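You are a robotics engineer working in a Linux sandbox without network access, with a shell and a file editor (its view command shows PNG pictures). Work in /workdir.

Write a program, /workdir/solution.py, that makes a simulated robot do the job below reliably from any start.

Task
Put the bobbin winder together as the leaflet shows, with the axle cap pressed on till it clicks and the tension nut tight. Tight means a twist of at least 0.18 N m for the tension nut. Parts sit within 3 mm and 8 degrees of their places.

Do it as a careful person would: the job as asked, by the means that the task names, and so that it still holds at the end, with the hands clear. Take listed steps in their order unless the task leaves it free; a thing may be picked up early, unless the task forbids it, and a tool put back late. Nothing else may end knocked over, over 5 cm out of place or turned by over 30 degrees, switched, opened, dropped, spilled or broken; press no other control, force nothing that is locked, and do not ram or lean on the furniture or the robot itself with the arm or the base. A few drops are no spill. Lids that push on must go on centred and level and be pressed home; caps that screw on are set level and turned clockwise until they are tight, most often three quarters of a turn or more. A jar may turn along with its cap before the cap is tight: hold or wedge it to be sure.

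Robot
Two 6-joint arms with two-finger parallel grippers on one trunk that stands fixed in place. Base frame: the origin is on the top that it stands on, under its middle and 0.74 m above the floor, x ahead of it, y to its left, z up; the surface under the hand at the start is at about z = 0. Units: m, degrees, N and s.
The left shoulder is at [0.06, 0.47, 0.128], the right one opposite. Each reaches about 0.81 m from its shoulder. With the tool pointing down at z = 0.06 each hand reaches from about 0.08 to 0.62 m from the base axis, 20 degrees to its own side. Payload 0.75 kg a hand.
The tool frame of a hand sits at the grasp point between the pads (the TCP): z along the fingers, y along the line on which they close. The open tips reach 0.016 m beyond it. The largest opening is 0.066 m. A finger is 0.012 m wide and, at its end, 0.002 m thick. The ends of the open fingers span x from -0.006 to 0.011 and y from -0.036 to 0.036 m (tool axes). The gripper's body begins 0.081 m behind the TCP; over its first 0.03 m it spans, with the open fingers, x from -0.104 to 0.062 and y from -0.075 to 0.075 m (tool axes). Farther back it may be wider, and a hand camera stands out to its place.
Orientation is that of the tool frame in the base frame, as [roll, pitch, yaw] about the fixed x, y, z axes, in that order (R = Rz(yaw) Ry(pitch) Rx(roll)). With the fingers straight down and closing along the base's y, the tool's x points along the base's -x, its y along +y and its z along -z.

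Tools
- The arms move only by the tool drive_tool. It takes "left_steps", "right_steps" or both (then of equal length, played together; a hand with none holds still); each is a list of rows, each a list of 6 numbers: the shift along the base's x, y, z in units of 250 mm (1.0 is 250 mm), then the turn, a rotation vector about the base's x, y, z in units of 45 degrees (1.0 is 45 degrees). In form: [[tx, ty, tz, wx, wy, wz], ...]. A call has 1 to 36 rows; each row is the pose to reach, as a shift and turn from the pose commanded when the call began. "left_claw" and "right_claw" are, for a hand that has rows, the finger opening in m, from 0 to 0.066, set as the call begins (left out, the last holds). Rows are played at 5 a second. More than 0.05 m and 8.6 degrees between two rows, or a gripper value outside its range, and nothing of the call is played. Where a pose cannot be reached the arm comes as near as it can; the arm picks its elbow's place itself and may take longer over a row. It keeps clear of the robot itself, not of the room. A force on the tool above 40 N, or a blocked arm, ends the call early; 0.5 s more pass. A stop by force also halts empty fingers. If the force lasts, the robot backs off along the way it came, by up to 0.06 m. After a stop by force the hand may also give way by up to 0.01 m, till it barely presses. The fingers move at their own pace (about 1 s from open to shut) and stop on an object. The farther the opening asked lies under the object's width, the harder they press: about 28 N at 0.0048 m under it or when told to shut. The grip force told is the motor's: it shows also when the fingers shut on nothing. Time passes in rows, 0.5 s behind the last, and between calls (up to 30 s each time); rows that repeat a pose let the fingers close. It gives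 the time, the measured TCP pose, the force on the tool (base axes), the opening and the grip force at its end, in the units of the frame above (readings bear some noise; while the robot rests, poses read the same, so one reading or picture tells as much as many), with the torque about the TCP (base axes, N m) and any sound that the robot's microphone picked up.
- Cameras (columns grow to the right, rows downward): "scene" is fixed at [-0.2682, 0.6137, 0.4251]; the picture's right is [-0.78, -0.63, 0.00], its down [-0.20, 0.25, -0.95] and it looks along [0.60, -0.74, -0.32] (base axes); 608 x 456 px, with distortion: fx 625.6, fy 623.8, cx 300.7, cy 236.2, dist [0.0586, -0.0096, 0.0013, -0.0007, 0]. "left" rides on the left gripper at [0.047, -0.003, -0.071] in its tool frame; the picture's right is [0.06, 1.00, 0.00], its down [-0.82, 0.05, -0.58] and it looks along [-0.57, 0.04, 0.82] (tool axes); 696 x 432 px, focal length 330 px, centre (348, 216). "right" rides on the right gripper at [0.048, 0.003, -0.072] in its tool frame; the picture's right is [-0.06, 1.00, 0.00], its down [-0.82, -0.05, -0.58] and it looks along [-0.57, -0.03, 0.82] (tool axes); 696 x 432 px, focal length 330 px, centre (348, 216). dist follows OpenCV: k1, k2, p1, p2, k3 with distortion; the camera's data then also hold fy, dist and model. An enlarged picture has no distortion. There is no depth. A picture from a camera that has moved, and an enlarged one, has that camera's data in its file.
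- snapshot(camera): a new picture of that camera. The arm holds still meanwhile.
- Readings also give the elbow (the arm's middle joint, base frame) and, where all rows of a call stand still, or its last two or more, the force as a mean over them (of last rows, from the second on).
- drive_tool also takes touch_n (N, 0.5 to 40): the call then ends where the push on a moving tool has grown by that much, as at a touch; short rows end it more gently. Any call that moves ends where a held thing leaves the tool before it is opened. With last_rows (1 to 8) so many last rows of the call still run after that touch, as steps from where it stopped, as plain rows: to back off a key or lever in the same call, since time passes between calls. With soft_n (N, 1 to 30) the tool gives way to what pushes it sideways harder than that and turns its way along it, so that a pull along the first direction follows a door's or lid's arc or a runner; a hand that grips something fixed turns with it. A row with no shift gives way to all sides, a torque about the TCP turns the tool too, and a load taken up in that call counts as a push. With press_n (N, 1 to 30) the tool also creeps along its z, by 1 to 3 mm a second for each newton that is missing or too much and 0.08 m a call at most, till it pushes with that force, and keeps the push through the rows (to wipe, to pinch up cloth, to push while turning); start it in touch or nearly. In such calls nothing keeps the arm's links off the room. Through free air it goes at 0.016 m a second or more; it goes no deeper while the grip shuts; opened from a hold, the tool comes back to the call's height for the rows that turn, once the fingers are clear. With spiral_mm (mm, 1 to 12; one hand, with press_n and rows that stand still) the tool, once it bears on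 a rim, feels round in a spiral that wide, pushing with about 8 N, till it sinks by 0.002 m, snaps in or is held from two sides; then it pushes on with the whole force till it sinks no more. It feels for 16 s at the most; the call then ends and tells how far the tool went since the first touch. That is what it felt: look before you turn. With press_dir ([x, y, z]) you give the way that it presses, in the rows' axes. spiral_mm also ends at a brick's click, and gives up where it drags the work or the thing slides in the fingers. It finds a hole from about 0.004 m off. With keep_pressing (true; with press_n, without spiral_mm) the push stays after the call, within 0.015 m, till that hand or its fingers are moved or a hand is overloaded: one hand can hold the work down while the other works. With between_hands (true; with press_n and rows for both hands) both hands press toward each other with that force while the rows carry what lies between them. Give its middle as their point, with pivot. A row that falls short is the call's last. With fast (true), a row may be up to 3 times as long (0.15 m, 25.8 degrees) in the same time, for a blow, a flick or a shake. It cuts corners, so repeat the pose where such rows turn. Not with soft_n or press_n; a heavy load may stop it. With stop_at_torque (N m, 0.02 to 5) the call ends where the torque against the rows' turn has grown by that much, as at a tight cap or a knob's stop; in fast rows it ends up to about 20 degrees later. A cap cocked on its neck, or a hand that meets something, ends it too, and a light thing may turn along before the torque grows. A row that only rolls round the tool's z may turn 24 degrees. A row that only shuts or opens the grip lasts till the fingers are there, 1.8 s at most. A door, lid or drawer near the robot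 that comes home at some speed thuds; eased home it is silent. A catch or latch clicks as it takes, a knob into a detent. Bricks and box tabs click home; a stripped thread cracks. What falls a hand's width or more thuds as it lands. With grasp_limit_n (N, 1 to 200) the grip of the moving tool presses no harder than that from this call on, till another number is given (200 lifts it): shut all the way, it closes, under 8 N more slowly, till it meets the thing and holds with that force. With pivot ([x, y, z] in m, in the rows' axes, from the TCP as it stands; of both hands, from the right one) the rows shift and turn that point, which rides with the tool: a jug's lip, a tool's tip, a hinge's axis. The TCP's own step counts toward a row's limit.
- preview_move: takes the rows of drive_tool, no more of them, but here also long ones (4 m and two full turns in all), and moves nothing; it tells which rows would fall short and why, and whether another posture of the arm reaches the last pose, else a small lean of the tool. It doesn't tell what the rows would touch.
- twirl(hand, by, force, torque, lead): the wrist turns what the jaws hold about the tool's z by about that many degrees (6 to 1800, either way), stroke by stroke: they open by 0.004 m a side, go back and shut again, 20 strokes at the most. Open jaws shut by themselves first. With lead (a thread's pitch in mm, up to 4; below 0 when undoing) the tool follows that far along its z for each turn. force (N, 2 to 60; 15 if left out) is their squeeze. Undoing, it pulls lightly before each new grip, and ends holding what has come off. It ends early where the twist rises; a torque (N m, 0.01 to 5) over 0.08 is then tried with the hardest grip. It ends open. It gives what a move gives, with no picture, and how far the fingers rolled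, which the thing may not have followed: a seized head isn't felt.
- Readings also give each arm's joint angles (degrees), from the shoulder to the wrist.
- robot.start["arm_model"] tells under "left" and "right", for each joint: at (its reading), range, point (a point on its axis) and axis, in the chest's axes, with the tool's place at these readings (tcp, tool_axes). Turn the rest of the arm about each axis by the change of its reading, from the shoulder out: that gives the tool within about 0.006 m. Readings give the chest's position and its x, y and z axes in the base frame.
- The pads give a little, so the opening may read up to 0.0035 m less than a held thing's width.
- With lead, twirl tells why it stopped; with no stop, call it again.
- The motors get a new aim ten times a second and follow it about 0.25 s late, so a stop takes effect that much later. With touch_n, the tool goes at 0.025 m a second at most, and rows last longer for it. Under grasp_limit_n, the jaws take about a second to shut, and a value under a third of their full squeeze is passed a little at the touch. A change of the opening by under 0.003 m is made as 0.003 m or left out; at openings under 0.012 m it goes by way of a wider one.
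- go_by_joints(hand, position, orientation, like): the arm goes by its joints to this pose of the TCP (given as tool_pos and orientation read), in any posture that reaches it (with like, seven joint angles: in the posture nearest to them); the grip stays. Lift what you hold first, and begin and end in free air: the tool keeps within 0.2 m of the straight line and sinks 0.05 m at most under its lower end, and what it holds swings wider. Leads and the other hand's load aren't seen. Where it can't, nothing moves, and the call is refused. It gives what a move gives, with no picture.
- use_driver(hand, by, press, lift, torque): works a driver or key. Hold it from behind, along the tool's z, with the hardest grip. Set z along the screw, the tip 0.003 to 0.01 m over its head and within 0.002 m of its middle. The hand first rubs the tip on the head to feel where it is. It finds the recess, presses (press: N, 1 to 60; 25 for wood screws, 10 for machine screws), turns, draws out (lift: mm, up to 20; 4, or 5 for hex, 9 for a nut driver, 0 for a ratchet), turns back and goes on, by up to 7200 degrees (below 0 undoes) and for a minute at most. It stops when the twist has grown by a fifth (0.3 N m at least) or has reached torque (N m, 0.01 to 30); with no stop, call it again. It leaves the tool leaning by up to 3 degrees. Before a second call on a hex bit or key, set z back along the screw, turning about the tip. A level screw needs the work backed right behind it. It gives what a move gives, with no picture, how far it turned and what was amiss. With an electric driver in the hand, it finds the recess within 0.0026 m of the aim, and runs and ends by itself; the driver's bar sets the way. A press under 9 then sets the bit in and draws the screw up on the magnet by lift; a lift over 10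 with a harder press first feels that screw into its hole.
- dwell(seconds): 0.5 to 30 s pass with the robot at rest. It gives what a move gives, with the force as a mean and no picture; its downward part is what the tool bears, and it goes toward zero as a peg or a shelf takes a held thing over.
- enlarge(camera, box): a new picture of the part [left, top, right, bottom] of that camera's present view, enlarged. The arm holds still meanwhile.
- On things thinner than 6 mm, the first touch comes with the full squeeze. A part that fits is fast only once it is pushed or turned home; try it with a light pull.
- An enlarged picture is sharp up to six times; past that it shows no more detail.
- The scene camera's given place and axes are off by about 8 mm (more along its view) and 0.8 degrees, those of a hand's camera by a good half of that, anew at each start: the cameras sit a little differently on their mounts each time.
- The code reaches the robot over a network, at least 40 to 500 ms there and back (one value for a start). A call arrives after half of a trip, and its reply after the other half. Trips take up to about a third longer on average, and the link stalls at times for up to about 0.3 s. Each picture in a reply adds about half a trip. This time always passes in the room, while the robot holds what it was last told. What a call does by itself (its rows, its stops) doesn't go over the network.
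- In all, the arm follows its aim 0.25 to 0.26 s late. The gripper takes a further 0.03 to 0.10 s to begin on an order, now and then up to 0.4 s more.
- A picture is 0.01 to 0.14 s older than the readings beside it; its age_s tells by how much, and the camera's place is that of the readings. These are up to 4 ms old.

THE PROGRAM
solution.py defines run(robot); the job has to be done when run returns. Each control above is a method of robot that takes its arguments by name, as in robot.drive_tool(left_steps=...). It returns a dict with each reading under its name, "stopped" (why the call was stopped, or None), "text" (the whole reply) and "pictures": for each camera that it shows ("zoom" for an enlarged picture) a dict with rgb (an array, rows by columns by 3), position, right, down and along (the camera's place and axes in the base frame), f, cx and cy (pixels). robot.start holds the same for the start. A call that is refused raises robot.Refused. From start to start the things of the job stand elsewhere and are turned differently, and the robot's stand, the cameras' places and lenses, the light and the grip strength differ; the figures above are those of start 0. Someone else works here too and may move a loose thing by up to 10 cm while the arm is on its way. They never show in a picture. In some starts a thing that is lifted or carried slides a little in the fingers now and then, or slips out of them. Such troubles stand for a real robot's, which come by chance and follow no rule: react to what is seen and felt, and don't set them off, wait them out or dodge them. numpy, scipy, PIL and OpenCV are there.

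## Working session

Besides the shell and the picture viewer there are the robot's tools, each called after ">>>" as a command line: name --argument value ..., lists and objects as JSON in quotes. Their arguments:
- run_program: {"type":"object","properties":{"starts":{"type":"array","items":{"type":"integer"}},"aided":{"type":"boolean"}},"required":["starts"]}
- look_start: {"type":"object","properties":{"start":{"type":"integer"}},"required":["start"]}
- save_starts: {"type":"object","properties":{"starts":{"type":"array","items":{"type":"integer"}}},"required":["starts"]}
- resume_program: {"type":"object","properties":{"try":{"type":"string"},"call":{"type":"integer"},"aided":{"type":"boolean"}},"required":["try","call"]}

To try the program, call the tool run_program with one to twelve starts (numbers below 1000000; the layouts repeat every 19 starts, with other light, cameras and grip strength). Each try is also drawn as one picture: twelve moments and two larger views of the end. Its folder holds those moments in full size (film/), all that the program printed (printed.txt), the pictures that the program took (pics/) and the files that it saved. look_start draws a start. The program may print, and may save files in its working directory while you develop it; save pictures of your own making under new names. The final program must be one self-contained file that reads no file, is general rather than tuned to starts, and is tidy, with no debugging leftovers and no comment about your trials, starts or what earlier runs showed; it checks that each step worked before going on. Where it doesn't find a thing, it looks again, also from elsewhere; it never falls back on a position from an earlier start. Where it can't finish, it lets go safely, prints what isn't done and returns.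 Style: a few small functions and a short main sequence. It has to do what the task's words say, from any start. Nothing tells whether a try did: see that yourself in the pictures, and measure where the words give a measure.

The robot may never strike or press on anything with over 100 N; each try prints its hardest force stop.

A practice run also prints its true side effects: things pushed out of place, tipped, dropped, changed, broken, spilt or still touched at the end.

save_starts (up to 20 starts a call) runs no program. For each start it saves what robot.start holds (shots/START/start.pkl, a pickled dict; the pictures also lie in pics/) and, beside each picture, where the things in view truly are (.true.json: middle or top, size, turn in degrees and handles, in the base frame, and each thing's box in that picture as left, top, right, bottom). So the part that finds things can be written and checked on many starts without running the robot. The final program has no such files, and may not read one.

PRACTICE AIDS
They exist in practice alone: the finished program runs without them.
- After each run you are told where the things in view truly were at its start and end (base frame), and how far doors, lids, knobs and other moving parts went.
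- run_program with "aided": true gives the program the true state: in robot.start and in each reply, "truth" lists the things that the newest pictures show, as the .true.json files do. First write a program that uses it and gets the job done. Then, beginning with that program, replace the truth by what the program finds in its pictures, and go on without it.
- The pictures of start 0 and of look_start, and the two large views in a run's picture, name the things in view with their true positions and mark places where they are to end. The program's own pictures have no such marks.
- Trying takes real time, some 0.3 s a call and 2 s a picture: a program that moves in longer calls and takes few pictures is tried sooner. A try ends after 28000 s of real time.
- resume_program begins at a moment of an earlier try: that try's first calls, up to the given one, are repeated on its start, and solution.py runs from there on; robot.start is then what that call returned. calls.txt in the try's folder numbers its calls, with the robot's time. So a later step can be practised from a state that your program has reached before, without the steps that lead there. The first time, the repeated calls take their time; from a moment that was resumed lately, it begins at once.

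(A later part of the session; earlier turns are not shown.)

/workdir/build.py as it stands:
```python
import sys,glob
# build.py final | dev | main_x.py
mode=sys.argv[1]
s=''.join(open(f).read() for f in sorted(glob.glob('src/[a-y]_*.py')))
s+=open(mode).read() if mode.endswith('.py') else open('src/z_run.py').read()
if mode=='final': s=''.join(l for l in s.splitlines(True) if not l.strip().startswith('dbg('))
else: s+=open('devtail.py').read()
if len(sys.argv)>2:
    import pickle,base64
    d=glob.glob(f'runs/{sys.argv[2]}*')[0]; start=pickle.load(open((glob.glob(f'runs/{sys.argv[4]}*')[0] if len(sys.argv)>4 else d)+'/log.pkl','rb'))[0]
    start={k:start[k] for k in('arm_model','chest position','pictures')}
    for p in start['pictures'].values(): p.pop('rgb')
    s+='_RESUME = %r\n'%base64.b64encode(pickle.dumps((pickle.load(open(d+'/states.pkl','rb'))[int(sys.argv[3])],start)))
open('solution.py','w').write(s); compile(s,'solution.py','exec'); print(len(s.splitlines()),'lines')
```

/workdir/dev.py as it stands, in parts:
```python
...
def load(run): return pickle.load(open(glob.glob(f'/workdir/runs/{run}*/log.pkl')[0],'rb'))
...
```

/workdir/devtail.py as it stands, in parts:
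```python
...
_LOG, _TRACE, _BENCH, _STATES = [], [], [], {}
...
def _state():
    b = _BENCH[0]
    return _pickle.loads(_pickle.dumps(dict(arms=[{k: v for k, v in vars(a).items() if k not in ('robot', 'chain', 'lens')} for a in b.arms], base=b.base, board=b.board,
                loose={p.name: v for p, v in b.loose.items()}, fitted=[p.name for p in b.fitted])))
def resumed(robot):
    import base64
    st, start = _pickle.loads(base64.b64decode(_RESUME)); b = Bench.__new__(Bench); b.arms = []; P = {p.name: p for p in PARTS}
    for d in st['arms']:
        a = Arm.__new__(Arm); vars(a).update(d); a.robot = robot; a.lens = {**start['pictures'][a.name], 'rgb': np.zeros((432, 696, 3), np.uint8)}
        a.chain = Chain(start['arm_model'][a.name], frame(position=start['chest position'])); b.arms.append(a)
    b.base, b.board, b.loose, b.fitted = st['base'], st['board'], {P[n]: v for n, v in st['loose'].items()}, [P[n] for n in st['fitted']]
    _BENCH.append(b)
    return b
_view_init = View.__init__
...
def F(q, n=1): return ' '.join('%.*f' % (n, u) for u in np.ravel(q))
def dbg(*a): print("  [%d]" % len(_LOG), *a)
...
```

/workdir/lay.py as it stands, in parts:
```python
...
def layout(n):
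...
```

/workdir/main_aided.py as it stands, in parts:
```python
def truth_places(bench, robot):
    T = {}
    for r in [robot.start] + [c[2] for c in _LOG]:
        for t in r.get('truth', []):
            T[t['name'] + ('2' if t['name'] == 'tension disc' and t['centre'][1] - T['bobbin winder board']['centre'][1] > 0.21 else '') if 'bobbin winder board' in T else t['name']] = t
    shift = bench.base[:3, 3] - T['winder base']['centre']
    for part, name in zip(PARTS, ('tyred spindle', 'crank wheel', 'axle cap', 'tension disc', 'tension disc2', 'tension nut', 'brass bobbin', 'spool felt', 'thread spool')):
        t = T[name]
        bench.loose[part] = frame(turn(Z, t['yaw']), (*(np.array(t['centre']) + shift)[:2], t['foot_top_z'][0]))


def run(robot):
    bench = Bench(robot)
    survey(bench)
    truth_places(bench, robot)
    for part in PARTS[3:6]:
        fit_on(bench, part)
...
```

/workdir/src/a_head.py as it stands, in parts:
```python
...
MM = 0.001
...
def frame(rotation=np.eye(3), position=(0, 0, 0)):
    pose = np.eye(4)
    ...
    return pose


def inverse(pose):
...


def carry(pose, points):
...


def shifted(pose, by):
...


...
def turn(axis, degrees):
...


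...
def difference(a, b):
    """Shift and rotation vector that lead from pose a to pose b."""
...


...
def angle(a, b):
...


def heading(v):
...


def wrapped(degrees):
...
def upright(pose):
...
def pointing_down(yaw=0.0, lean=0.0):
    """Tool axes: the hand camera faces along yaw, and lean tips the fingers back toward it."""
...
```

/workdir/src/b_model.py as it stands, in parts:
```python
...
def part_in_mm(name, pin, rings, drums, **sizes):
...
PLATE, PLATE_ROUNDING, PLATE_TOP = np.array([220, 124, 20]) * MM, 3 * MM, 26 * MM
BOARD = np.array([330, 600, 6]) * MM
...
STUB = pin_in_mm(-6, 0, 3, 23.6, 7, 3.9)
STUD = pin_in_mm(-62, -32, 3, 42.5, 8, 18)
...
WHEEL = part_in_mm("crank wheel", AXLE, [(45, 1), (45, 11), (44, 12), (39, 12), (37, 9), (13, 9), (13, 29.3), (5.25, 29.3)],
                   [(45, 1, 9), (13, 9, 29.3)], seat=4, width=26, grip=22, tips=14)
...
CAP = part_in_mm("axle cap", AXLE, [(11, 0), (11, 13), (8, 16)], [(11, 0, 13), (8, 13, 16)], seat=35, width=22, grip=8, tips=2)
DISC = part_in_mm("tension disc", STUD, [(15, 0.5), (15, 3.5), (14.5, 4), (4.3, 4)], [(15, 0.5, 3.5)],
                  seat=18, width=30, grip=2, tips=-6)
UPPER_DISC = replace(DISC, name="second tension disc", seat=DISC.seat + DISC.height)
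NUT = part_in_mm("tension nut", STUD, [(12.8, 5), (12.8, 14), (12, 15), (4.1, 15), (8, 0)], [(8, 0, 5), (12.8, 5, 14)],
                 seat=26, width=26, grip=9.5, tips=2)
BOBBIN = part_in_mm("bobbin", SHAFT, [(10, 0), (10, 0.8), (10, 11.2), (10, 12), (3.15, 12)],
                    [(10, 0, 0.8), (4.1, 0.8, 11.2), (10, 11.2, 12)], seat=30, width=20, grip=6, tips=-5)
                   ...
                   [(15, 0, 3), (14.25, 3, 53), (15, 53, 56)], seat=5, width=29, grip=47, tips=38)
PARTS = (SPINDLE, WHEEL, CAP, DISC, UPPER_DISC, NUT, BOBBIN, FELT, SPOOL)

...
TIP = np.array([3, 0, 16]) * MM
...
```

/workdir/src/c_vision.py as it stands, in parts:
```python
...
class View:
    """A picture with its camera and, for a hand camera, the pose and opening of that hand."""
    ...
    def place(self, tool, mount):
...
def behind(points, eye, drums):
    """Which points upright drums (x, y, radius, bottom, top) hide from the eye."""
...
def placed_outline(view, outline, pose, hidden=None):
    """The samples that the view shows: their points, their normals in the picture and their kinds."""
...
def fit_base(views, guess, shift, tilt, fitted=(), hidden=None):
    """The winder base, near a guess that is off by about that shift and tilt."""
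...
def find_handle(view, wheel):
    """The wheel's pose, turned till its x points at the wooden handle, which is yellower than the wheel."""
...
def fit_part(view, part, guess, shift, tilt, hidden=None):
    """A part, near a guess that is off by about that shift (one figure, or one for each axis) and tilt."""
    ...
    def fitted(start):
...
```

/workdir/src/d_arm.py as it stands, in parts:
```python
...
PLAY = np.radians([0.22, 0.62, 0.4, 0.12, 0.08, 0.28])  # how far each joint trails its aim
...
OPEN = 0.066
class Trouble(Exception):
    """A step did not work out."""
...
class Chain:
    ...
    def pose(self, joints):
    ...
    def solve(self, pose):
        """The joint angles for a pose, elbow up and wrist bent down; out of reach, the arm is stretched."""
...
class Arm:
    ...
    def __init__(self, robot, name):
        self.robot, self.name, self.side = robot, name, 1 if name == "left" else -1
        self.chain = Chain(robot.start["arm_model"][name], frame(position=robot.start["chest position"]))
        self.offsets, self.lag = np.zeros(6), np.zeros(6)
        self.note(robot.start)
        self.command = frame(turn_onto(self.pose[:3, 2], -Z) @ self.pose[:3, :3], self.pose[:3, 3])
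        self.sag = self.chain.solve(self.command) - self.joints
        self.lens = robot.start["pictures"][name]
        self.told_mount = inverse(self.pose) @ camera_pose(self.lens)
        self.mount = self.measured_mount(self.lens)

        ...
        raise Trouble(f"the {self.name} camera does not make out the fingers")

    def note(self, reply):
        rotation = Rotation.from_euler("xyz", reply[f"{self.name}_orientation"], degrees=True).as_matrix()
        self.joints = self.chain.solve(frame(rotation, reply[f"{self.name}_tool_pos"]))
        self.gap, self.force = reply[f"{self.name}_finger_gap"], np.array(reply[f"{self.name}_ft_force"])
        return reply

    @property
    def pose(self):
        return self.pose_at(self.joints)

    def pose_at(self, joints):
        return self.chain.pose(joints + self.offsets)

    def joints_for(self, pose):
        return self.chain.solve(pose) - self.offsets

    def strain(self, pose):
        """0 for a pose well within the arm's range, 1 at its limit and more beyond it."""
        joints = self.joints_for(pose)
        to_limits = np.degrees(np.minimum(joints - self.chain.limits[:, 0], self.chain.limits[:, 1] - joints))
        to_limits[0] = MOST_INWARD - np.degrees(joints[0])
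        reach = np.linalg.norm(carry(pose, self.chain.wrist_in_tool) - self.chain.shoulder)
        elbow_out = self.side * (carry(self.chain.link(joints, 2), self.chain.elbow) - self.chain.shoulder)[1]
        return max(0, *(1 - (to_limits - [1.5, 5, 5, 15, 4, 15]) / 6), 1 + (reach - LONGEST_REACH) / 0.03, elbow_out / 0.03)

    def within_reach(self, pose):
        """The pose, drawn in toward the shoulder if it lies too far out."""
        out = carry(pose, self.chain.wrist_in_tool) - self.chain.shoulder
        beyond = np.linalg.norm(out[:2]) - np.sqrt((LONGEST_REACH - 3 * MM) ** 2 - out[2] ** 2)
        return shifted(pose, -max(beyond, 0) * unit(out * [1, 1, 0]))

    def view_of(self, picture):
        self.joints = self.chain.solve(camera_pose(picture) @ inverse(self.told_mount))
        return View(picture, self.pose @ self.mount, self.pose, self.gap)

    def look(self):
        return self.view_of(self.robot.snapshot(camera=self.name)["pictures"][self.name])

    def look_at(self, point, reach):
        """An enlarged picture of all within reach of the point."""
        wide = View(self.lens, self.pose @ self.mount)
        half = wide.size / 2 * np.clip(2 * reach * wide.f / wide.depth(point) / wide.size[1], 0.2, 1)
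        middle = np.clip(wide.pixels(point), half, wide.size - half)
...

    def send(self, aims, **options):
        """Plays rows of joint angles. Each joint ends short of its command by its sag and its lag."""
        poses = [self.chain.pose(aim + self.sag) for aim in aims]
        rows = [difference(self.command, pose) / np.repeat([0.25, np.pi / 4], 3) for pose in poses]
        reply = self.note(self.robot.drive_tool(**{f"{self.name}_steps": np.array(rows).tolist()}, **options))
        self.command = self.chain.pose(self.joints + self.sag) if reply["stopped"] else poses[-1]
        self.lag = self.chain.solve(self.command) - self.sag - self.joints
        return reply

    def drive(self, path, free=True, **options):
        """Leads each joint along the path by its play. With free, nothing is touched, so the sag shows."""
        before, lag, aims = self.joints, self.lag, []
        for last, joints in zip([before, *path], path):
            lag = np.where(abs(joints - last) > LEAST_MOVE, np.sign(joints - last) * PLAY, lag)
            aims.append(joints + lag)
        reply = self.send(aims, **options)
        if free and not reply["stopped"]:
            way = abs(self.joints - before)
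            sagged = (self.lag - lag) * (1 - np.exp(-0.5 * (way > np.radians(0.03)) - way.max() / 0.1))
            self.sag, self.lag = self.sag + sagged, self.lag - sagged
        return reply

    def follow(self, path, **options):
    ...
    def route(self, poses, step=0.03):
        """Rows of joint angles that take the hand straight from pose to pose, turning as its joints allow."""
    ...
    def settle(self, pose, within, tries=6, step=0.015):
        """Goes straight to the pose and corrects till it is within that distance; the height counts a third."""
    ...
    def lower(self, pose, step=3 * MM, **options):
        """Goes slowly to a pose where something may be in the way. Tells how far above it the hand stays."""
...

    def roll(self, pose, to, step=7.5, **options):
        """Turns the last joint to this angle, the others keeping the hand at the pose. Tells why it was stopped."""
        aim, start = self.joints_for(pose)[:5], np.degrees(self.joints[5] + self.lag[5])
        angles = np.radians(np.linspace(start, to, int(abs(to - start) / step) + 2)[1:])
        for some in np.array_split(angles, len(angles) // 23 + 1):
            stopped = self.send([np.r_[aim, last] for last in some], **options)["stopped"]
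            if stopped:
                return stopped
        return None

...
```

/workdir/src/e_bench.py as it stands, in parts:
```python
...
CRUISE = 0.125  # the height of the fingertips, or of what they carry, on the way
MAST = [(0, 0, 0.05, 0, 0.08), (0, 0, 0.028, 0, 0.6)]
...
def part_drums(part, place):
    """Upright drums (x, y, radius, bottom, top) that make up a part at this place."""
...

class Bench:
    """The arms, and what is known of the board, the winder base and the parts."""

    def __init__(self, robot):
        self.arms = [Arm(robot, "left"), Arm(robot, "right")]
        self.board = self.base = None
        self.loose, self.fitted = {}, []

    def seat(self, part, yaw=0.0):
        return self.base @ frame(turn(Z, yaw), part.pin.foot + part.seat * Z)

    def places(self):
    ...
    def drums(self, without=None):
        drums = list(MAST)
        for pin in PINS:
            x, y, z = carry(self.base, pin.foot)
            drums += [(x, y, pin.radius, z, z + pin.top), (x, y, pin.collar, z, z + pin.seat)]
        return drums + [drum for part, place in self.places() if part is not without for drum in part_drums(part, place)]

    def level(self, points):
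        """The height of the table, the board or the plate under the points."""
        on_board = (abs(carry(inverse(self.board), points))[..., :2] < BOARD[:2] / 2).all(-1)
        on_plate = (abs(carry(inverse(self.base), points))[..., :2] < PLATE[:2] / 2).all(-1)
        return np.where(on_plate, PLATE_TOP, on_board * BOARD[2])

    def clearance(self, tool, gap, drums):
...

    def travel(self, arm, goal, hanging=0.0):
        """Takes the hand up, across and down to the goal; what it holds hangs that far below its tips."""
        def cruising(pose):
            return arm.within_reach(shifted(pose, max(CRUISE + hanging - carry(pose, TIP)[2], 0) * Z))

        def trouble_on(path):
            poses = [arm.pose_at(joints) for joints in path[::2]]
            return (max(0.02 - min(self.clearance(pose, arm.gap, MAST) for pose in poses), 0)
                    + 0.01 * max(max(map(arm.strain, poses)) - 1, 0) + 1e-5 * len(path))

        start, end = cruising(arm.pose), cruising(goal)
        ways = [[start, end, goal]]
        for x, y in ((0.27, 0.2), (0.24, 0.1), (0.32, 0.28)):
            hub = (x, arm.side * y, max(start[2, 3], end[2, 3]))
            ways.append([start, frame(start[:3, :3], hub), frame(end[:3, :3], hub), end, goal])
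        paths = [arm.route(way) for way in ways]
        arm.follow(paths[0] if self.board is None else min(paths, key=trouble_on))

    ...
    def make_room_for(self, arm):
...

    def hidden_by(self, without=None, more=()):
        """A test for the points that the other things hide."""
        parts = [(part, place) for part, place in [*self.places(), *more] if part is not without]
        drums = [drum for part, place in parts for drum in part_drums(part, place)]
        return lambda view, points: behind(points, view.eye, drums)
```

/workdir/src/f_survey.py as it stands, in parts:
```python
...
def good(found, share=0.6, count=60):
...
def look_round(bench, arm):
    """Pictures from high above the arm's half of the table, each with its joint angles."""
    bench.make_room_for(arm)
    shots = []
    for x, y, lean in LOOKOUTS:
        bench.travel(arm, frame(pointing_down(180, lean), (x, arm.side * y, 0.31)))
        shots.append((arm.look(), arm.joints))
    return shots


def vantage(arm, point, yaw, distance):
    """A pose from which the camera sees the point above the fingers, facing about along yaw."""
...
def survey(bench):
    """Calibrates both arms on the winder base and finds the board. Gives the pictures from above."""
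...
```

```bash
cd /workdir && python3 -c "
import pickle
st=pickle.load(open('shots/0/start.pkl','rb')); print(st['arm_model']['right']['axis'])"
python3 - <<'EOF'
s=open('/workdir/src/d_arm.py').read()
s=s.replace('''        self.offsets, self.lag = np.zeros(6), np.zeros(6)
        self.note(robot.start)''','''        self.offsets, self.lag = np.zeros(6), np.zeros(6)
        self.load = self.held = None  # the part in the fingers, and its pose in the tool frame
        self.note(robot.start)''')
s=s.replace('''        self.gap, self.force = reply[f"{self.name}_finger_gap"], np.array(reply[f"{self.name}_ft_force"])
''','''        self.gap, self.twist = reply[f"{self.name}_finger_gap"], reply[f"{self.name}_wrist_torque"][2]
''')
a=s.index('    def send(self'); b=s.index('    def drive(self')
s=s[:a]+'''    def send(self, aims, **options):
        """Plays rows of joint angles. Each joint ends short of its command by its sag and its lag."""
        poses = [self.chain.pose(aim + self.sag) for aim in aims]
        first = difference(self.command, poses[0])
        count = int(max(np.linalg.norm(first[:3]) / 0.045, np.linalg.norm(first[3:]) / 0.14)) + 1
        rows = [first * k / count for k in range(1, count)] + [difference(self.command, pose) for pose in poses]
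        rows = (rows / np.repeat([0.25, np.pi / 4], 3)).tolist()
        try:
            reply = self.note(self.robot.drive_tool(**{f"{self.name}_steps": rows}, **options))
        except self.robot.Refused as refusal:
            raise Trouble(f"a move of the {self.name} arm was refused: {refusal}") from refusal
        self.command = self.chain.pose(self.joints + self.sag) if reply["stopped"] else poses[-1]
        self.lag = self.chain.solve(self.command) - self.sag - self.joints
        return reply

'''+s[b:]
a=s.index('    def roll(self')
s=s[:a]+'''    @property
    def rolled(self):
        """How far the last joint is turned clockwise, in degrees."""
        return -self.side * np.degrees(self.joints[5] + self.lag[5])

    def roll(self, pose, to, **options):
        """Rolls the hand to this angle, the other joints keeping it at the pose. Tells why it was stopped, if it was."""
        aim = self.joints_for(pose)[:5]
        angles = -self.side * np.radians(np.linspace(self.rolled, to, int(abs(to - self.rolled) / 7.5) + 2)[1:])
        for some in np.array_split(angles, len(angles) // 23 + 1):
            stopped = self.send([np.r_[aim, last] for last in some], **options)["stopped"]
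            if stopped:
                return stopped
        return None

    def ease(self):
        """Takes back the push that the arm has built up against something."""
        aim = self.joints + np.clip(self.lag, -PLAY / 2, PLAY / 2)
        self.send([aim, aim])

    def rise(self, by, step=0.01):
        self.follow(self.route([self.within_reach(shifted(self.pose, by * Z))], step))

    def set_gap(self, gap):
        self.send([self.joints + self.lag] * 2, **{f"{self.name}_claw": float(min(gap, OPEN))})

    def grips(self, part):
        return -4 * MM < self.gap - part.width < 2.5 * MM
'''
open('/workdir/src/d_arm.py','w').write(s)

s=open('/workdir/src/e_bench.py').read()
s=s.replace('''class Bench:''','''def beside_plate(base, points):
    """How far the points lie outside the outline of the winder base's plate."""
    return (abs(carry(inverse(base), points))[..., :2] - PLATE[:2] / 2).max(-1)


class Bench:''')
s=s.replace('''        self.loose, self.fitted = {}, []
''','''        self.loose, self.fitted, self.pegs = {}, [], []
''')
s=s.replace('''    def seat(self, part, yaw=0.0):
        return self.base @ frame(turn(Z, yaw), part.pin.foot + part.seat * Z)
''','''    def seat(self, part):
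        return self.base @ frame(position=part.pin.foot + part.seat * Z)
''')
s=s.replace("drums = list(MAST)","drums = MAST + self.pegs")
s=s.replace('''        on_plate = (abs(carry(inverse(self.base), points))[..., :2] < PLATE[:2] / 2).all(-1)
        return np.where(on_plate, PLATE_TOP, on_board * BOARD[2])
''','''        return np.where(beside_plate(self.base, points) < 0, PLATE_TOP, on_board * BOARD[2])
''')
s=s.replace('''    def travel(self, arm, goal, hanging=0.0):
        """Takes the hand up, across and down to the goal; what it holds hangs that far below its tips."""
        def cruising(pose):
            return arm.within_reach(shifted(pose, max(CRUISE + hanging - carry(pose, TIP)[2], 0) * Z))
''','''    def travel(self, arm, goal):
        """Takes the hand up, across and down to the goal."""
        def cruising(pose):
            lowest = min(carry(pose, TIP)[2], (pose @ arm.held)[2, 3] if arm.load else np.inf)
            return arm.within_reach(shifted(pose, max(CRUISE - lowest, 0) * Z))
''')
s=s.replace('''        start, end = cruising(arm.pose), cruising(goal)
''','''        self.make_room_for(arm)
        start, end, goal = cruising(arm.pose), cruising(goal), arm.within_reach(goal)
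''')
a=s.index('    def travel(self'); b=s.index('    def hidden_by')
s=s[:a]+'''    def path_to(self, arm, goal):
        """Rows of joint angles that take the hand up, across and down to the goal."""
        def cruising(pose):
            lowest = min(carry(pose, TIP)[2], (pose @ arm.held)[2, 3] if arm.load else np.inf)
            return arm.within_reach(shifted(pose, max(CRUISE - lowest, 0) * Z))

        def trouble_on(path):
            poses = [arm.pose_at(joints) for joints in path[::2]]
            return (max(0.02 - min(self.clearance(pose, arm.gap, MAST) for pose in poses), 0)
                    + 0.01 * max(max(map(arm.strain, poses)) - 1, 0) + 1e-5 * len(path))

        start, end, goal = cruising(arm.pose), cruising(goal), arm.within_reach(goal)
        ways = [[start, end, goal]]
        for x, y in ((0.27, 0.2), (0.24, 0.1), (0.32, 0.28)):
            hub = (x, arm.side * y, max(start[2, 3], end[2, 3]))
            ways.append([start, frame(start[:3, :3], hub), frame(end[:3, :3], hub), end, goal])
        return arm.route(ways[0]) if self.board is None else min(map(arm.route, ways), key=trouble_on)

    def park(self, arm):
        goal = frame(pointing_down(-90 * arm.side), (0.3, 0.36 * arm.side, 0.26))
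        if np.linalg.norm(difference(arm.pose, goal)[:3]) > 0.03:
            arm.follow(self.path_to(arm, goal))

    def travel(self, arm, goal):
        """Takes the other hand out of the way and this one to the goal."""
        self.park(self.arms[arm is self.arms[0]])
        arm.follow(self.path_to(arm, goal))

    def hidden_by(self, without=None):
        """A test for the points that the other parts hide."""
        places = self.places() + [(arm.load, arm.pose @ arm.held) for arm in self.arms if arm.load]
        drums = [drum for part, place in places if part is not without for drum in part_drums(part, place)]
        return lambda view, points: behind(points, view.eye, drums)

'''
open('/workdir/src/e_bench.py','w').write(s)
s=open('/workdir/src/f_survey.py').read()
s=s.replace("    bench.make_room_for(arm)\n","")
open('/workdir/src/f_survey.py','w').write(s)
s=open('/workdir/src/b_model.py').read()
s=s.replace('''PARTS = (''','''KNOB = part_in_mm("short pin", STUB, [(3, 19.6)], [(3, 0, 19.6)], seat=4, width=6, grip=11, tips=3)  # to slide the base by
PARTS = (''')
open('/workdir/src/b_model.py','w').write(s)
EOF
cat > src/h_plan.py <<'EOF'

# ---------------------------------------------------------------- choosing how to take a part and where to put it

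YAWS = np.arange(0, 360, 15)
LEANS = (0, 12, -12, 24, -24, 34, -34, 44, -44)
HOVER = 0.045
WIDE, AJAR = 0.02, 0.01  # how much wider than a part the fingers are before taking it and on leaving it
Plan = namedtuple("Plan", "effort arm yaw lean")


def spun(place, yaw):
    return place @ frame(turn(Z, yaw))


def grasp_pose(bench, part, place, yaw, lean):
    """The hand's pose for taking a part at this place; yaw and lean count in the part's own frame."""
    axes = pointing_down(yaw, lean)
    corner = 4.8 * MM * abs(axes[2, 0])
    bite = np.clip((part.grip - part.tips - corner) / -axes[2, 2], 0, 9 * MM)
    tool = place @ frame(axes, (part.tips + corner - bite * axes[2, 2]) * Z - axes @ (TIP - bite * Z))
    corners = carry(tool, [TIP + (x * 4.8 * MM, y * part.width / 2, 0) for x in (1, -1) for y in (1, -1)])
    return shifted(tool, max((bench.level(corners) + 0.7 * MM - corners[:, 2]).max(), 0) * Z)


def effort(bench, arm, tool, gap, drums, rise):
    """How awkward a pose is that the hand comes down to from so high above it; infinite if it can't."""
    if abs(tool[2, 1]) > 0.25 or tool[2, 2] > -0.6:
        return np.inf
    strain = arm.strain(tool)
    if strain > 1 or arm.strain(shifted(tool, rise * Z)) > 1.1:
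        return np.inf
    clearance = bench.clearance(tool, gap, drums)
    return strain ** 2 + 4 * max(1 - clearance / 0.012, 0) ** 2 if clearance > MM else np.inf


def taking_effort(bench, arm, part, place, yaw, lean):
    tool = grasp_pose(bench, part, place, yaw, lean)
    drums = bench.drums(without=part) + part_drums(part, place)[len(part.drums):]
    return effort(bench, arm, tool, min(part.width + WIDE, OPEN), drums, HOVER) + 0.1 * abs(arm.joints_for(tool)[5])


def leaving_effort(bench, arm, part, goal, held):
    """As effort, for leaving the held part at the goal. What lies right under the goal is no obstacle."""
    drums = [drum for drum in bench.drums(without=part) if np.hypot(*(drum[:2] - goal[:2, 3])) > MM]
    return effort(bench, arm, goal @ inverse(held), part.width + AJAR, drums, part.pin.top - part.seat + 5 * MM)


def turning_cost(part, yaw):
    """The wheel is to have its handle where the leaflet shows it; the other parts are round."""
    return (part is WHEEL) * (yaw % 360 != 0) * (6 + abs(wrapped(yaw)) / 30)


def best_plan(bench, part, place, goal, turns=YAWS):
    """The easiest way for one hand to take a part from its place to the goal, or None if there is none."""
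    best = Plan(np.inf, None, 0, 0)
    for lean, arm in product(LEANS, bench.arms):
        leaning = (lean / 20) ** 2 + 0.3 * (lean < 0)
        if leaning > best.effort:
            continue
        taking = [taking_effort(bench, arm, part, place, yaw, lean) for yaw in YAWS]
        if np.isfinite(taking).any():
            leaving = {yaw: leaving_effort(bench, arm, part, goal, inverse(grasp_pose(bench, part, goal, yaw, lean)) @ goal)
                       for yaw in YAWS}
            best = min([best] + [Plan(leaning + cost + leaving[(yaw + by) % 360] + turning_cost(part, by), arm, yaw, lean)
                                 for cost, yaw in zip(taking, YAWS) for by in turns], key=lambda plan: plan.effort)
    return best if best.arm else None


def best_turn(bench, arm, goal):
    """How to turn the held part at the goal so that the hand gets there with ease and sees much of the base."""
    view = View(arm.lens, arm.pose @ arm.mount, arm.pose, arm.gap)

    def cost(yaw):
        tool = spun(goal, yaw) @ inverse(arm.held)
        view.place(shifted(tool, 0.1 * Z), arm.mount)
        seen = len(placed_outline(view, partial(base_outline, fitted=bench.fitted), bench.base)[0])
        return (leaving_effort(bench, arm, arm.load, spun(goal, yaw), arm.held) + turning_cost(arm.load, yaw)
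                + 0.1 * abs(arm.joints_for(tool)[5] - arm.joints[5]) - seen / 150)

    least, yaw = min((cost(yaw), yaw) for yaw in YAWS)
    return yaw if np.isfinite(least) else None


def free_spots(bench, part):
    """Places on the board with room for the part and the fingers, those that both hands reach best first."""
    grid = carry(bench.board, list(product(np.arange(-0.12, 0.13, 0.03), np.arange(-0.24, 0.25, 0.03), [BOARD[2]])))
    x, y, radius, _, _ = np.transpose(bench.drums(without=part))[..., None]
    room = np.minimum((np.hypot(grid[:, 0] - x, grid[:, 1] - y) - radius).min(0), beside_plate(bench.base, grid))
    return [frame(position=spot) for spot in sorted(grid[room > part.radius + 0.025], key=lambda p: np.hypot(p[0] - 0.28, p[1]))]


def over_stud(bench, arm):
    """The upright hand with the nut on its roll axis and its fingertips just above the discs."""
    return frame(pointing_down(-90 * arm.side), carry(bench.base, STUD.foot + (NUT.seat + 4 * MM + TIP[2]) * Z))


def base_shift(bench):
    """The least shift of the base, clear of the loose parts, that lets a hand stand upright over the stud."""
    x, y, radius, _, _ = np.transpose([drum for part, place in bench.loose.items() for drum in part_drums(part, place)] + MAST)
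    corners = carry(bench.base, list(product((-0.1, 0.1), (-0.05, 0.05), [0])))

    def is_free(shift):
        gaps = [beside_plate(shifted(bench.base, share * shift), np.c_[x, y, 0 * x]) - radius for share in np.linspace(0, 1, 9)]
        on_board = (abs(carry(inverse(bench.board), corners + shift))[:, :2] < BOARD[:2] / 2).all()
        return on_board and (np.min(gaps, 0) >= np.minimum(gaps[0], 0.012)).all()

    def cost(shift):
        strain = min(arm.strain(shifted(over_stud(bench, arm), shift)) for arm in bench.arms)
        return np.linalg.norm(shift) + 0.02 * shift.any() + 0.15 * max(strain - 0.65, 0)

    shifts = np.array(list(product(np.arange(-16, 17), np.arange(-16, 17), [0]))) * 5 * MM
    return next(shift for shift in sorted(shifts, key=cost) if not shift.any() or is_free(shift))

EOF
cat > t5.py <<'EOF'
from lay import *
import time,sys
for n in map(int,sys.argv[1:]) if sys.argv[1:] else range(19):
    b,T=layout(n); b.pegs=[]
    for a in b.arms: a.load=None
    t=time.time(); sh=base_shift(b); out=f'{n} shift {F(sh[:2]*1e3,0)} '
    if sh.any():
        p=best_plan(b,KNOB,b.seat(KNOB),shifted(b.seat(KNOB),sh),[0]); out+=f'knob {p and (p.arm.name,p.yaw,p.lean,round(p.effort,1))} '
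        b.base=shifted(b.base,sh)
    for part in PARTS:
        if part in b.loose:
            p=best_plan(b,part,b.loose[part],b.seat(part)); out+=f'| {part.name.split()[-1][:4]} '+(f'{p.arm.name[0]}{p.lean} {p.effort:.1f}' if p else 'NONE'); del b.loose[part]
        b.fitted.append(part)
    print(out,'t %.0f'%(time.time()-t))
EOF
python3 t5.py
```

```text
[[0.0, 0.0, 1.0], [-0.7741, 0.6331, 0.0], [0.0, 0.0, 0.0], [-0.7741, 0.6331, 0.0], [0.6208, 0.7591, 0.1958], [-0.7742, 0.6329, 0.0011], [-0.0145, -0.016, -0.9998]]
0 shift      0      0 | spin r0 0.0| whee r12 0.4| cap r12 0.4| disc l0 0.2| disc l0 0.2| nut l-24 1.9| bobb r0 0.0| felt l12 0.4| spoo r12 0.8 t 2
1 shift      0      0 | spin r12 0.6| whee r0 0.1| cap r-34 4.3| disc l0 0.1| disc l0 0.1| bobb r0 0.0| felt l0 0.0| spoo r12 0.4 t 1
2 shift      0      0 | spin r12 1.3| whee r0 0.0| cap r24 1.9| disc l12 1.0| disc l12 1.1| nut l24 1.5| bobb r0 0.0| felt l-34 3.6| spoo r24 1.7 t 2
3 shift      0      0 | spin r0 0.3| whee r0 0.0| cap r12 0.5| disc l0 0.0| disc l0 0.0| nut l12 0.4| bobb r0 0.0| felt l0 0.0| spoo l0 0.1 t 1
4 shift      0      0 | spin l24 1.7| whee r0 0.1| cap r34 3.1| disc l0 0.0| disc l0 0.0| nut l0 0.0| bobb r0 0.2| felt l0 0.0| spoo l24 1.6 t 2
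5 shift      0      0 | spin r12 0.4| whee r0 0.0| cap r12 0.8| disc l24 1.5| disc l24 1.5| nut l-24 2.0| bobb r0 0.0| felt l-34 4.0| spoo r12 0.6 t 2
6 shift      0      0 | spin r12 0.5| whee r0 0.0| cap r24 1.4| disc l0 0.2| disc l0 0.2| nut l0 0.2| bobb r0 0.0| felt l0 0.0| spoo r0 0.2 t 1
7 shift      0      0 | spin r12 1.0| whee r0 0.0| cap r0 0.2| disc l0 0.0| disc l0 0.0| nut r-24 4.3| bobb r0 0.0| felt l0 0.0| spoo r0 0.1 t 2
8 shift      0      0 | spin r12 0.6| whee r12 0.8| cap r24 1.5| disc l0 0.1| disc l0 0.0| nut l34 3.0| bobb r0 0.3| felt l0 0.0| spoo l0 0.0 t 2
9 shift      0      0 | spin r34 3.1| whee r12 0.9| cap r24 1.5| disc l0 0.2| disc l0 0.2| nut l12 0.4| bobb r12 0.4| felt l12 0.4| spoo r12 0.9 t 2
10 shift     35     45 knob ('left', np.int64(0), 12, np.float64(1.4)) | spin r12 0.4| whee r0 0.3| cap r12 1.4| disc l12 0.5| disc l12 0.4| nut l-24 2.6| bobb r0 0.3| felt l0 0.1| spoo l-12 0.9 t 2
11 shift      0      0 | spin r12 1.0| whee r0 0.1| cap r34 4.5| disc l0 0.0| disc l0 0.0| nut l24 1.5| bobb r0 0.2| felt l0 0.0| spoo l0 0.0 t 2
12 shift      0      0 | spin r12 0.4| whee r0 0.3| cap r24 1.8| disc l0 0.0| disc l0 0.0| nut l0 0.0| bobb r12 0.4| felt l12 0.4| spoo l12 0.6 t 2
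13 shift      0      0 | spin r12 0.4| whee r12 0.5| cap r34 3.1| disc l0 0.0| disc l0 0.0| nut l0 0.0| bobb r0 0.0| felt l0 0.2| spoo l12 0.5 t 2
14 shift    -20    -20 knob ('left', np.int64(105), 12, np.float64(1.7)) | spin r12 0.5| whee r24 1.8| cap l0 0.0| disc l-24 1.8| disc l24 1.5| nut r12 0.7| bobb r12 0.5| felt l12 0.5| spoo l24 1.4 t 3
15 shift      0      0 | spin r12 0.6| whee r12 0.6| cap r12 0.4| disc l0 0.0| disc l0 0.0| nut l12 0.9| bobb r12 0.4| felt l0 0.0| spoo l0 0.2 t 1
16 shift      0      0 | whee r0 0.1| cap r12 0.4| disc l0 0.3| disc l0 0.3| nut l-24 1.9| felt l0 0.3| spoo l0 0.3 t 1
17 shift      0      0 | spin r0 0.2| whee r0 0.1| cap r0 0.4| disc l0 0.0| disc l0 0.0| nut l0 0.1| bobb r0 0.0| felt l0 0.0| spoo r0 0.3 t 1
18 shift      0      0 | spin r0 0.1| whee r0 0.1| cap r24 1.5| disc l0 0.0| disc l0 0.0| nut l12 0.5| bobb r0 0.1| felt l0 0.0| spoo l0 0.1 t 1
```

```bash
cd /workdir && cat > src/i_work.py <<'EOF'

# ---------------------------------------------------------------- taking parts and fitting them

TIGHT = 0.18  # N m
STROKE = 155  # the hand rolls this far to either side


def in_hand(bench, arm):
    """Measures anew how the part lies in the fingers."""
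    part = arm.load
    for shift, tilt in ((2.5 * MM, 4.0), (5 * MM, 15.0)) if arm.grips(part) else ():
        pose = measure(bench, arm, part, arm.pose @ arm.held, shift, tilt)
        if pose is not None:
            arm.held = inverse(arm.pose) @ pose
            dbg("in hand", F(arm.held[:3, 3] * 1e3), "axis", F(np.degrees(arm.held[:2, 2])), "gap", F(arm.gap * 1e3))
            return
    raise Trouble(f"the {part.name} is not in the fingers as it was")


def take(bench, part, plan):
    """Comes down on the part, looking twice on the way, and lifts it."""
    arm = plan.arm

    def grasp(above=0.0):
        return shifted(grasp_pose(bench, part, bench.loose[part], plan.yaw, plan.lean), above * Z)

    def look_again(shift):
        pose = measure(bench, arm, part, bench.loose.pop(part), shift, 3.0)
        if pose is None:
            raise Trouble(f"the {part.name} is not where it was")
        bench.loose[part] = upright(pose) if angle(pose[:3, 2], Z) < 8 else pose

    arm.set_gap(part.width + WIDE)
    bench.travel(arm, grasp(HOVER))
    look_again(np.array([6, 6, 4]) * MM)
    arm.follow(arm.route([grasp(0.025), grasp(5 * MM)], 0.012))
    look_again(2 * MM)
    arm.settle(grasp(), 0.9 * MM)
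    dbg("at grasp", F(difference(grasp(), arm.pose)[:3] * 1e3))
    place = bench.loose.pop(part)
    arm.load, arm.held = part, inverse(arm.pose) @ place
    arm.held[1, 3] = 0
    arm.set_gap(0)
    if not arm.grips(part):
        raise Trouble(f"the fingers missed the {part.name}")
    arm.rise(0.03, 0.006)
    if BOARD[2] + 5 * MM < place[2, 3] < PLATE_TOP - 5 * MM:
        bench.pegs.append((*place[:2, 3], 0.007, 0, place[2, 3] + 0.012))
    in_hand(bench, arm)


def let_go(arm, width):
    arm.ease()
    arm.load = None
    arm.set_gap(width + AJAR)
    arm.rise(0.05)


def set_down(bench, arm, spot):
    """Leaves what the hand holds on a free spot. Tells whether the hand could get there."""
    part, yaw = arm.load, best_turn(bench, arm, spot)
    if yaw is None:
        return False
    tool = spun(spot, yaw) @ inverse(arm.held)
    tool = shifted(tool, max(spot[2, 3] + 2 * MM - carry(tool, TIP)[2], 0) * Z)
    bench.travel(arm, shifted(tool, 0.03 * Z))
    arm.lower(tool)
    let_go(arm, part.width)
    bench.loose[part] = spun(spot, yaw)
    return True


def slip_on(bench, arm):
    """Brings the held part over its pin, feels for the pin's tip and slides the part down it."""
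    part, top = arm.load, arm.load.pin.top
    yaw = best_turn(bench, arm, bench.seat(part))
    if yaw is None:
        raise Trouble(f"the {part.name} lies badly in the fingers")

    def at(height):
        return spun(bench.seat(part), yaw) @ frame(position=(height - part.seat) * Z) @ inverse(arm.held)

    bench.travel(arm, at(top + 0.07))
    in_hand(bench, arm)
    measure_base(bench, arm, part.pin)
    arm.follow(arm.route([at(top + 0.025), at(top + 6 * MM)], 0.012))
    for _ in range(6):
        in_hand(bench, arm)
        arm.settle(at(top + 2.5 * MM), 0.6 * MM)
        dbg("over pin", F(difference(at(top + 2.5 * MM), arm.pose)[:3] * 1e3))
        short = arm.lower(at(top - 6 * MM))
        dbg("lowered", F(difference(at(top - 6 * MM), arm.pose)[:3] * 1e3))
        if short < 3 * MM:
            short = arm.lower(at(NUT_START if part is NUT else part.seat + max(0.5 * MM - part.tips, 0)), 5 * MM)
            dbg("seated short", F(short * 1e3))
            return let_go(arm, part.width)
        arm.follow(arm.route([at(top + 6 * MM)], 4 * MM))
    raise Trouble(f"the {part.name} does not go onto its pin")


def sits(bench, arm, part, height):
    """Whether the part is on its pin at this height. If it is seen to be otherwise, it counts as loose."""
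    seat = shifted(bench.seat(part), (height - part.seat) * Z)
    arm.set_gap(OPEN)
    for aside in (None, 70, -70):
        if aside:
            bench.travel(arm, vantage(arm, seat[:3, 3], heading(arm.pose[:3, 0]) + aside, 0.17))
            measure_base(bench, arm, part.pin)
        pose = measure(bench, arm, part, seat, 2.5 * MM, 4.0)
        if pose is not None:
            off = difference(seat, pose)[:3]
            if np.hypot(*off[:2]) < 2.5 * MM and abs(off[2]) < 2.5 * MM and angle(pose[:3, 2], Z) < 6:
                return True
            bench.loose[part] = pose
    return False


def press_cap(bench, arm, axes):
    """Presses on the cap with the shut fingertips, harder and harder till it clicks."""
    def at(above):
        return frame(axes, carry(bench.seat(CAP), (CAP.height + above) * Z) - axes @ TIP)

    arm.set_gap(0)
    bench.travel(arm, at(0.03))
    arm.settle(at(7 * MM), 0.8 * MM)
    for depth in (5, 11, 17, 24, 32):
        reply = arm.drive(arm.route([at(-depth * MM)], 3 * MM), free=False)
        dbg("press", depth, F(difference(at(0), arm.pose)[:3] * 1e3), reply[arm.name + "_ft_force"], reply.get("heard"))
        if bench.clicked or reply["stopped"]:
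            break
    arm.ease()
    arm.rise(0.05)
    return bench.clicked


def is_tight(arm, pose, idle):
    """Turns the gripped nut on in small steps and tells whether its twist passes the mark."""
    for _ in range(10):
        arm.roll(pose, arm.rolled + 2)
        dbg("twist", F(arm.twist - idle, 2), F(arm.gap * 1e3))
        if arm.twist - idle > TIGHT + 0.03:
            return True
    return False


def screw_down(bench):
    """Turns the nut clockwise, stroke by stroke, till it is tight."""
    arm = min(bench.arms, key=lambda arm: arm.strain(over_stud(bench, arm)))
    arm.set_gap(NUT.width + 0.012)
    bench.travel(arm, shifted(over_stud(bench, arm), 0.07 * Z))
    measure_base(bench, arm, STUD)
    pose, idle = over_stud(bench, arm), []
    arm.follow(arm.route([shifted(pose, 0.025 * Z), shifted(pose, 4 * MM * Z)], 0.012))
    arm.settle(pose, MM)
    for _ in range(12):
        arm.roll(pose, -STROKE)
        idle.append(-arm.twist)
        arm.set_gap(0)
        if not arm.grips(NUT):
            break
        dbg("stroke", F(difference(pose, arm.pose)[:3] * 1e3), F(idle[-1], 2), F(arm.gap * 1e3))
        if arm.roll(pose, STROKE - 15, stop_at_torque=0.12) and is_tight(arm, pose, np.median(idle)):
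            let_go(arm, NUT.width)
            return arm
        arm.set_gap(NUT.width + 0.012)
    let_go(arm, NUT.width)
    raise Trouble("the tension nut does not come tight")


def slide_base(bench):
    """Slides the base by its short pin if no hand could stand upright over the stud."""
    for _ in range(3):
        shift, place = base_shift(bench), bench.seat(KNOB)
        plan = best_plan(bench, KNOB, place, shifted(place, shift), turns=[0]) if shift.any() else None
        if plan is None:
            return
        dbg("SLIDE", F(shift * 1e3), plan.arm.name, plan.yaw, plan.lean)
        arm = plan.arm

        def grasp(above=0.0):
            return shifted(grasp_pose(bench, KNOB, bench.seat(KNOB), plan.yaw, plan.lean), above * Z)

        arm.set_gap(KNOB.width + WIDE)
        bench.travel(arm, grasp(0.09))
        measure_base(bench, arm, STUB)
        arm.follow(arm.route([grasp(0.025), grasp(4 * MM)], 0.012))
        arm.settle(grasp(), MM)
        arm.set_gap(0)
        start = arm.pose
        path = arm.route([shifted(start, shift)], 4 * MM)
        arm.follow(path + path[-1:], free=False)
        bench.base = shifted(bench.base, difference(start, arm.pose)[:3] * [1, 1, 0])
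        let_go(arm, KNOB.width + AJAR)
        bench.travel(arm, grasp(0.09))
        measure_base(bench, arm, STUB)

EOF
cat > src/g_find.py <<'EOF'

# ---------------------------------------------------------------- measuring things from near by

def measure(bench, arm, part, guess, shift, tilt):
    """The part's pose from an enlarged picture, or None if it is not near the guess."""
    view = arm.look_at(carry(guess, part.height / 2 * Z), np.hypot(part.radius, part.height / 2) + 2 * np.max(shift))
    found = fit_part(view, part, guess, shift, tilt, bench.hidden_by(without=part))
    dbg("measure", part.name, "moved", F(difference(guess, found.pose)[:3] * 1e3), "tilt", F(angle(found.pose[:3, 2], Z)), "share", F(found.share, 2), found.count)
    if not good(found, 0.4, 30):
        return None
    return find_handle(view, found.pose) if part is WHEEL and arm.load is None else found.pose


def measure_base(bench, arm, pin):
    """Brings the base's pose up to date from a wide picture and a close one of the pin."""
    views = [arm.look(), arm.look_at(carry(bench.base, pin.foot + pin.top / 2 * Z), 0.06)]
    for shift, tilt in ((3 * MM, 0.4), (0.02, 1.0)):
        found = fit_base(views, bench.base, shift, (tilt, tilt, 10 * tilt), bench.fitted, bench.hidden_by())
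        dbg("base moved", F(difference(bench.base, found.pose)[:3] * 1e3), F(np.degrees(difference(bench.base, found.pose)[3:]), 2), "share", F(found.share, 2), found.count, "sd", F(np.sqrt(np.diag(found.spread))[:3] * 1e3, 2))
        if good(found):
            bench.base = found.pose
            return
    raise Trouble("the winder base is not where it was")

EOF
cat > src/j_steps.py <<'EOF'

# ---------------------------------------------------------------- the steps of the leaflet

def bring_near(bench, part):
    """Sets the part down where one hand can take it on to its pin."""
    for spot in free_spots(bench, part):
        plan = best_plan(bench, part, spot, bench.seat(part)) and best_plan(bench, part, bench.loose[part], spot)
        if plan:
            dbg("RELAY", part.name, F(spot[:3, 3] * 1e3))
            take(bench, part, plan)
            if set_down(bench, plan.arm, spot):
                return
    raise Trouble(f"no hand can take the {part.name}")


def put_on(bench, part):
    """One try to get the part into its place. Tells whether it is there."""
    if part not in bench.loose:
        look_for(bench, part)
    plan = best_plan(bench, part, bench.loose[part], bench.seat(part))
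    if plan is None:
        bring_near(bench, part)
        return False
    dbg("PLAN", part.name, plan.arm.name, plan.yaw, plan.lean, F(plan.effort))
    take(bench, part, plan)
    slip_on(bench, plan.arm)
    axes = plan.arm.pose[:3, :3]
    if not sits(bench, plan.arm, part, NUT_START if part is NUT else part.seat):
        return False
    bench.loose.pop(part, None)
    bench.fitted.append(part)
    if part is CAP and not press_cap(bench, plan.arm, axes):
        print("the axle cap did not click")
    if part is NUT:
        sits(bench, screw_down(bench), NUT, NUT.seat)
    return True


def free_hands(bench):
    """Sets down what is still held and lifts the hands clear."""
    for arm in bench.arms:
        if arm.load and arm.gap > 2 * MM:
            any(set_down(bench, arm, spot) for spot in free_spots(bench, arm.load))
        if arm.gap < OPEN - 5 * MM:
            let_go(arm, arm.gap)


def fit_on(bench, part):
    for _ in range(6):
        try:
            if put_on(bench, part):
                return
        except Trouble as trouble:
            print(f"{trouble}; trying again")
            free_hands(bench)
    raise Trouble(f"the {part.name} is not in its place")

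EOF
python3 - <<'EOF'
s=open('/workdir/src/b_model.py').read()
s=s.replace('''BOBBIN = part''','''NUT_START = 32.5 * MM  # the height at which it meets the thread
BOBBIN = part''')
open('/workdir/src/b_model.py','w').write(s)
s=open('/workdir/src/d_arm.py').read()
s=s.replace('''        self.note(robot.start)
''','''        self.sounds = []
        self.note(robot.start)
''')
s=s.replace('''["{self.name}_wrist_torque"][2]
''','''XX''').replace('''_wrist_torque"][2]
''','''_wrist_torque"][2]
        self.sounds.append(str(reply.get("heard", "")))
''')
open('/workdir/src/d_arm.py','w').write(s)
s=open('/workdir/src/i_work.py').read()
s=s.replace("if bench.clicked or reply","if clicked(arm) or reply").replace("return bench.clicked","return clicked(arm)")
s=s.replace('''def press_cap(''','''def clicked(arm):
    return any("snap" in sound or "click" in sound for sound in arm.sounds)


def press_cap(''')
open('/workdir/src/i_work.py','w').write(s)
s=open('/workdir/devtail.py').read()
s=s.replace("if k not in ('robot', 'chain', 'lens')} for a in b.arms]","if k not in ('robot', 'chain', 'lens', 'load')} | {'load': a.load and a.load.name} for a in b.arms], pegs=b.pegs")
s=s.replace("vars(a).update(d); a.robot = robot;","vars(a).update(d); a.load = P.get(d.get('load')); a.robot = robot;")
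s=s.replace("    _BENCH.append(b)\n    return b","    b.pegs = st.get('pegs', []); _BENCH.append(b)\n    return b")
open('/workdir/devtail.py','w').write(s)
EOF
cat > truthp.py <<'EOF'
_NAMES = dict(zip(PARTS, ('tyred spindle', 'crank wheel', 'axle cap', 'tension disc', 'tension disc', 'tension nut', 'brass bobbin', 'spool felt', 'thread spool')))
def truth_places(bench, parts, since=0):
    T = {}
    for c in _LOG[since:]:
        for t in c[2].get('truth', []):
            T[t['name'] + (str(round(t['centre'][1], 2)) if t['name'] == 'tension disc' else '')] = t
    shift = bench.base[:3, 3] - T['winder base']['centre']
    for part in parts:
        ts = sorted((t for t in T.values() if t['name'] == _NAMES[part]), key=lambda t: t['centre'][1])
        if part in (DISC, UPPER_DISC):
            others = [p[:2, 3] for q, p in bench.places() if q in (DISC, UPPER_DISC)]
            ts = [t for t in ts if all(np.hypot(*(np.array(t['centre']) + shift)[:2] - o) > 0.01 for o in others)]
        if not ts: raise Trouble('no truth for ' + part.name)
        t = ts[0]
        dbg('truth', t)
        R = turn(Z, t['yaw'])
        if t['tilt'] > 5:
            edge = np.sign(t['centre'][1]) * Y
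            R = turn(np.cross(Z, edge), t['tilt'])
        bench.loose[part] = frame(R, (*(np.array(t['centre']) + shift)[:2], t['foot_top_z'][0])) if t['tilt'] <= 5 else frame(R, np.array(t['centre']) + shift * [1, 1, 0] - R @ Z * part.height / 2)
def look_for(bench, part):
    n = len(_LOG)
    for arm in bench.arms: look_round(bench, arm)
    truth_places(bench, [part], n)


EOF
cat truthp.py > main_aided.py; cat >> main_aided.py <<'EOF'
def run(robot):
    bench = Bench(robot)
    survey(bench)
    truth_places(bench, PARTS)
    slide_base(bench)
    for part in PARTS:
        fit_on(bench, part)
    for arm in bench.arms: bench.park(arm)
    print('DONE')
EOF
python3 build.py main_aided.py
```

```text
1418 lines
```

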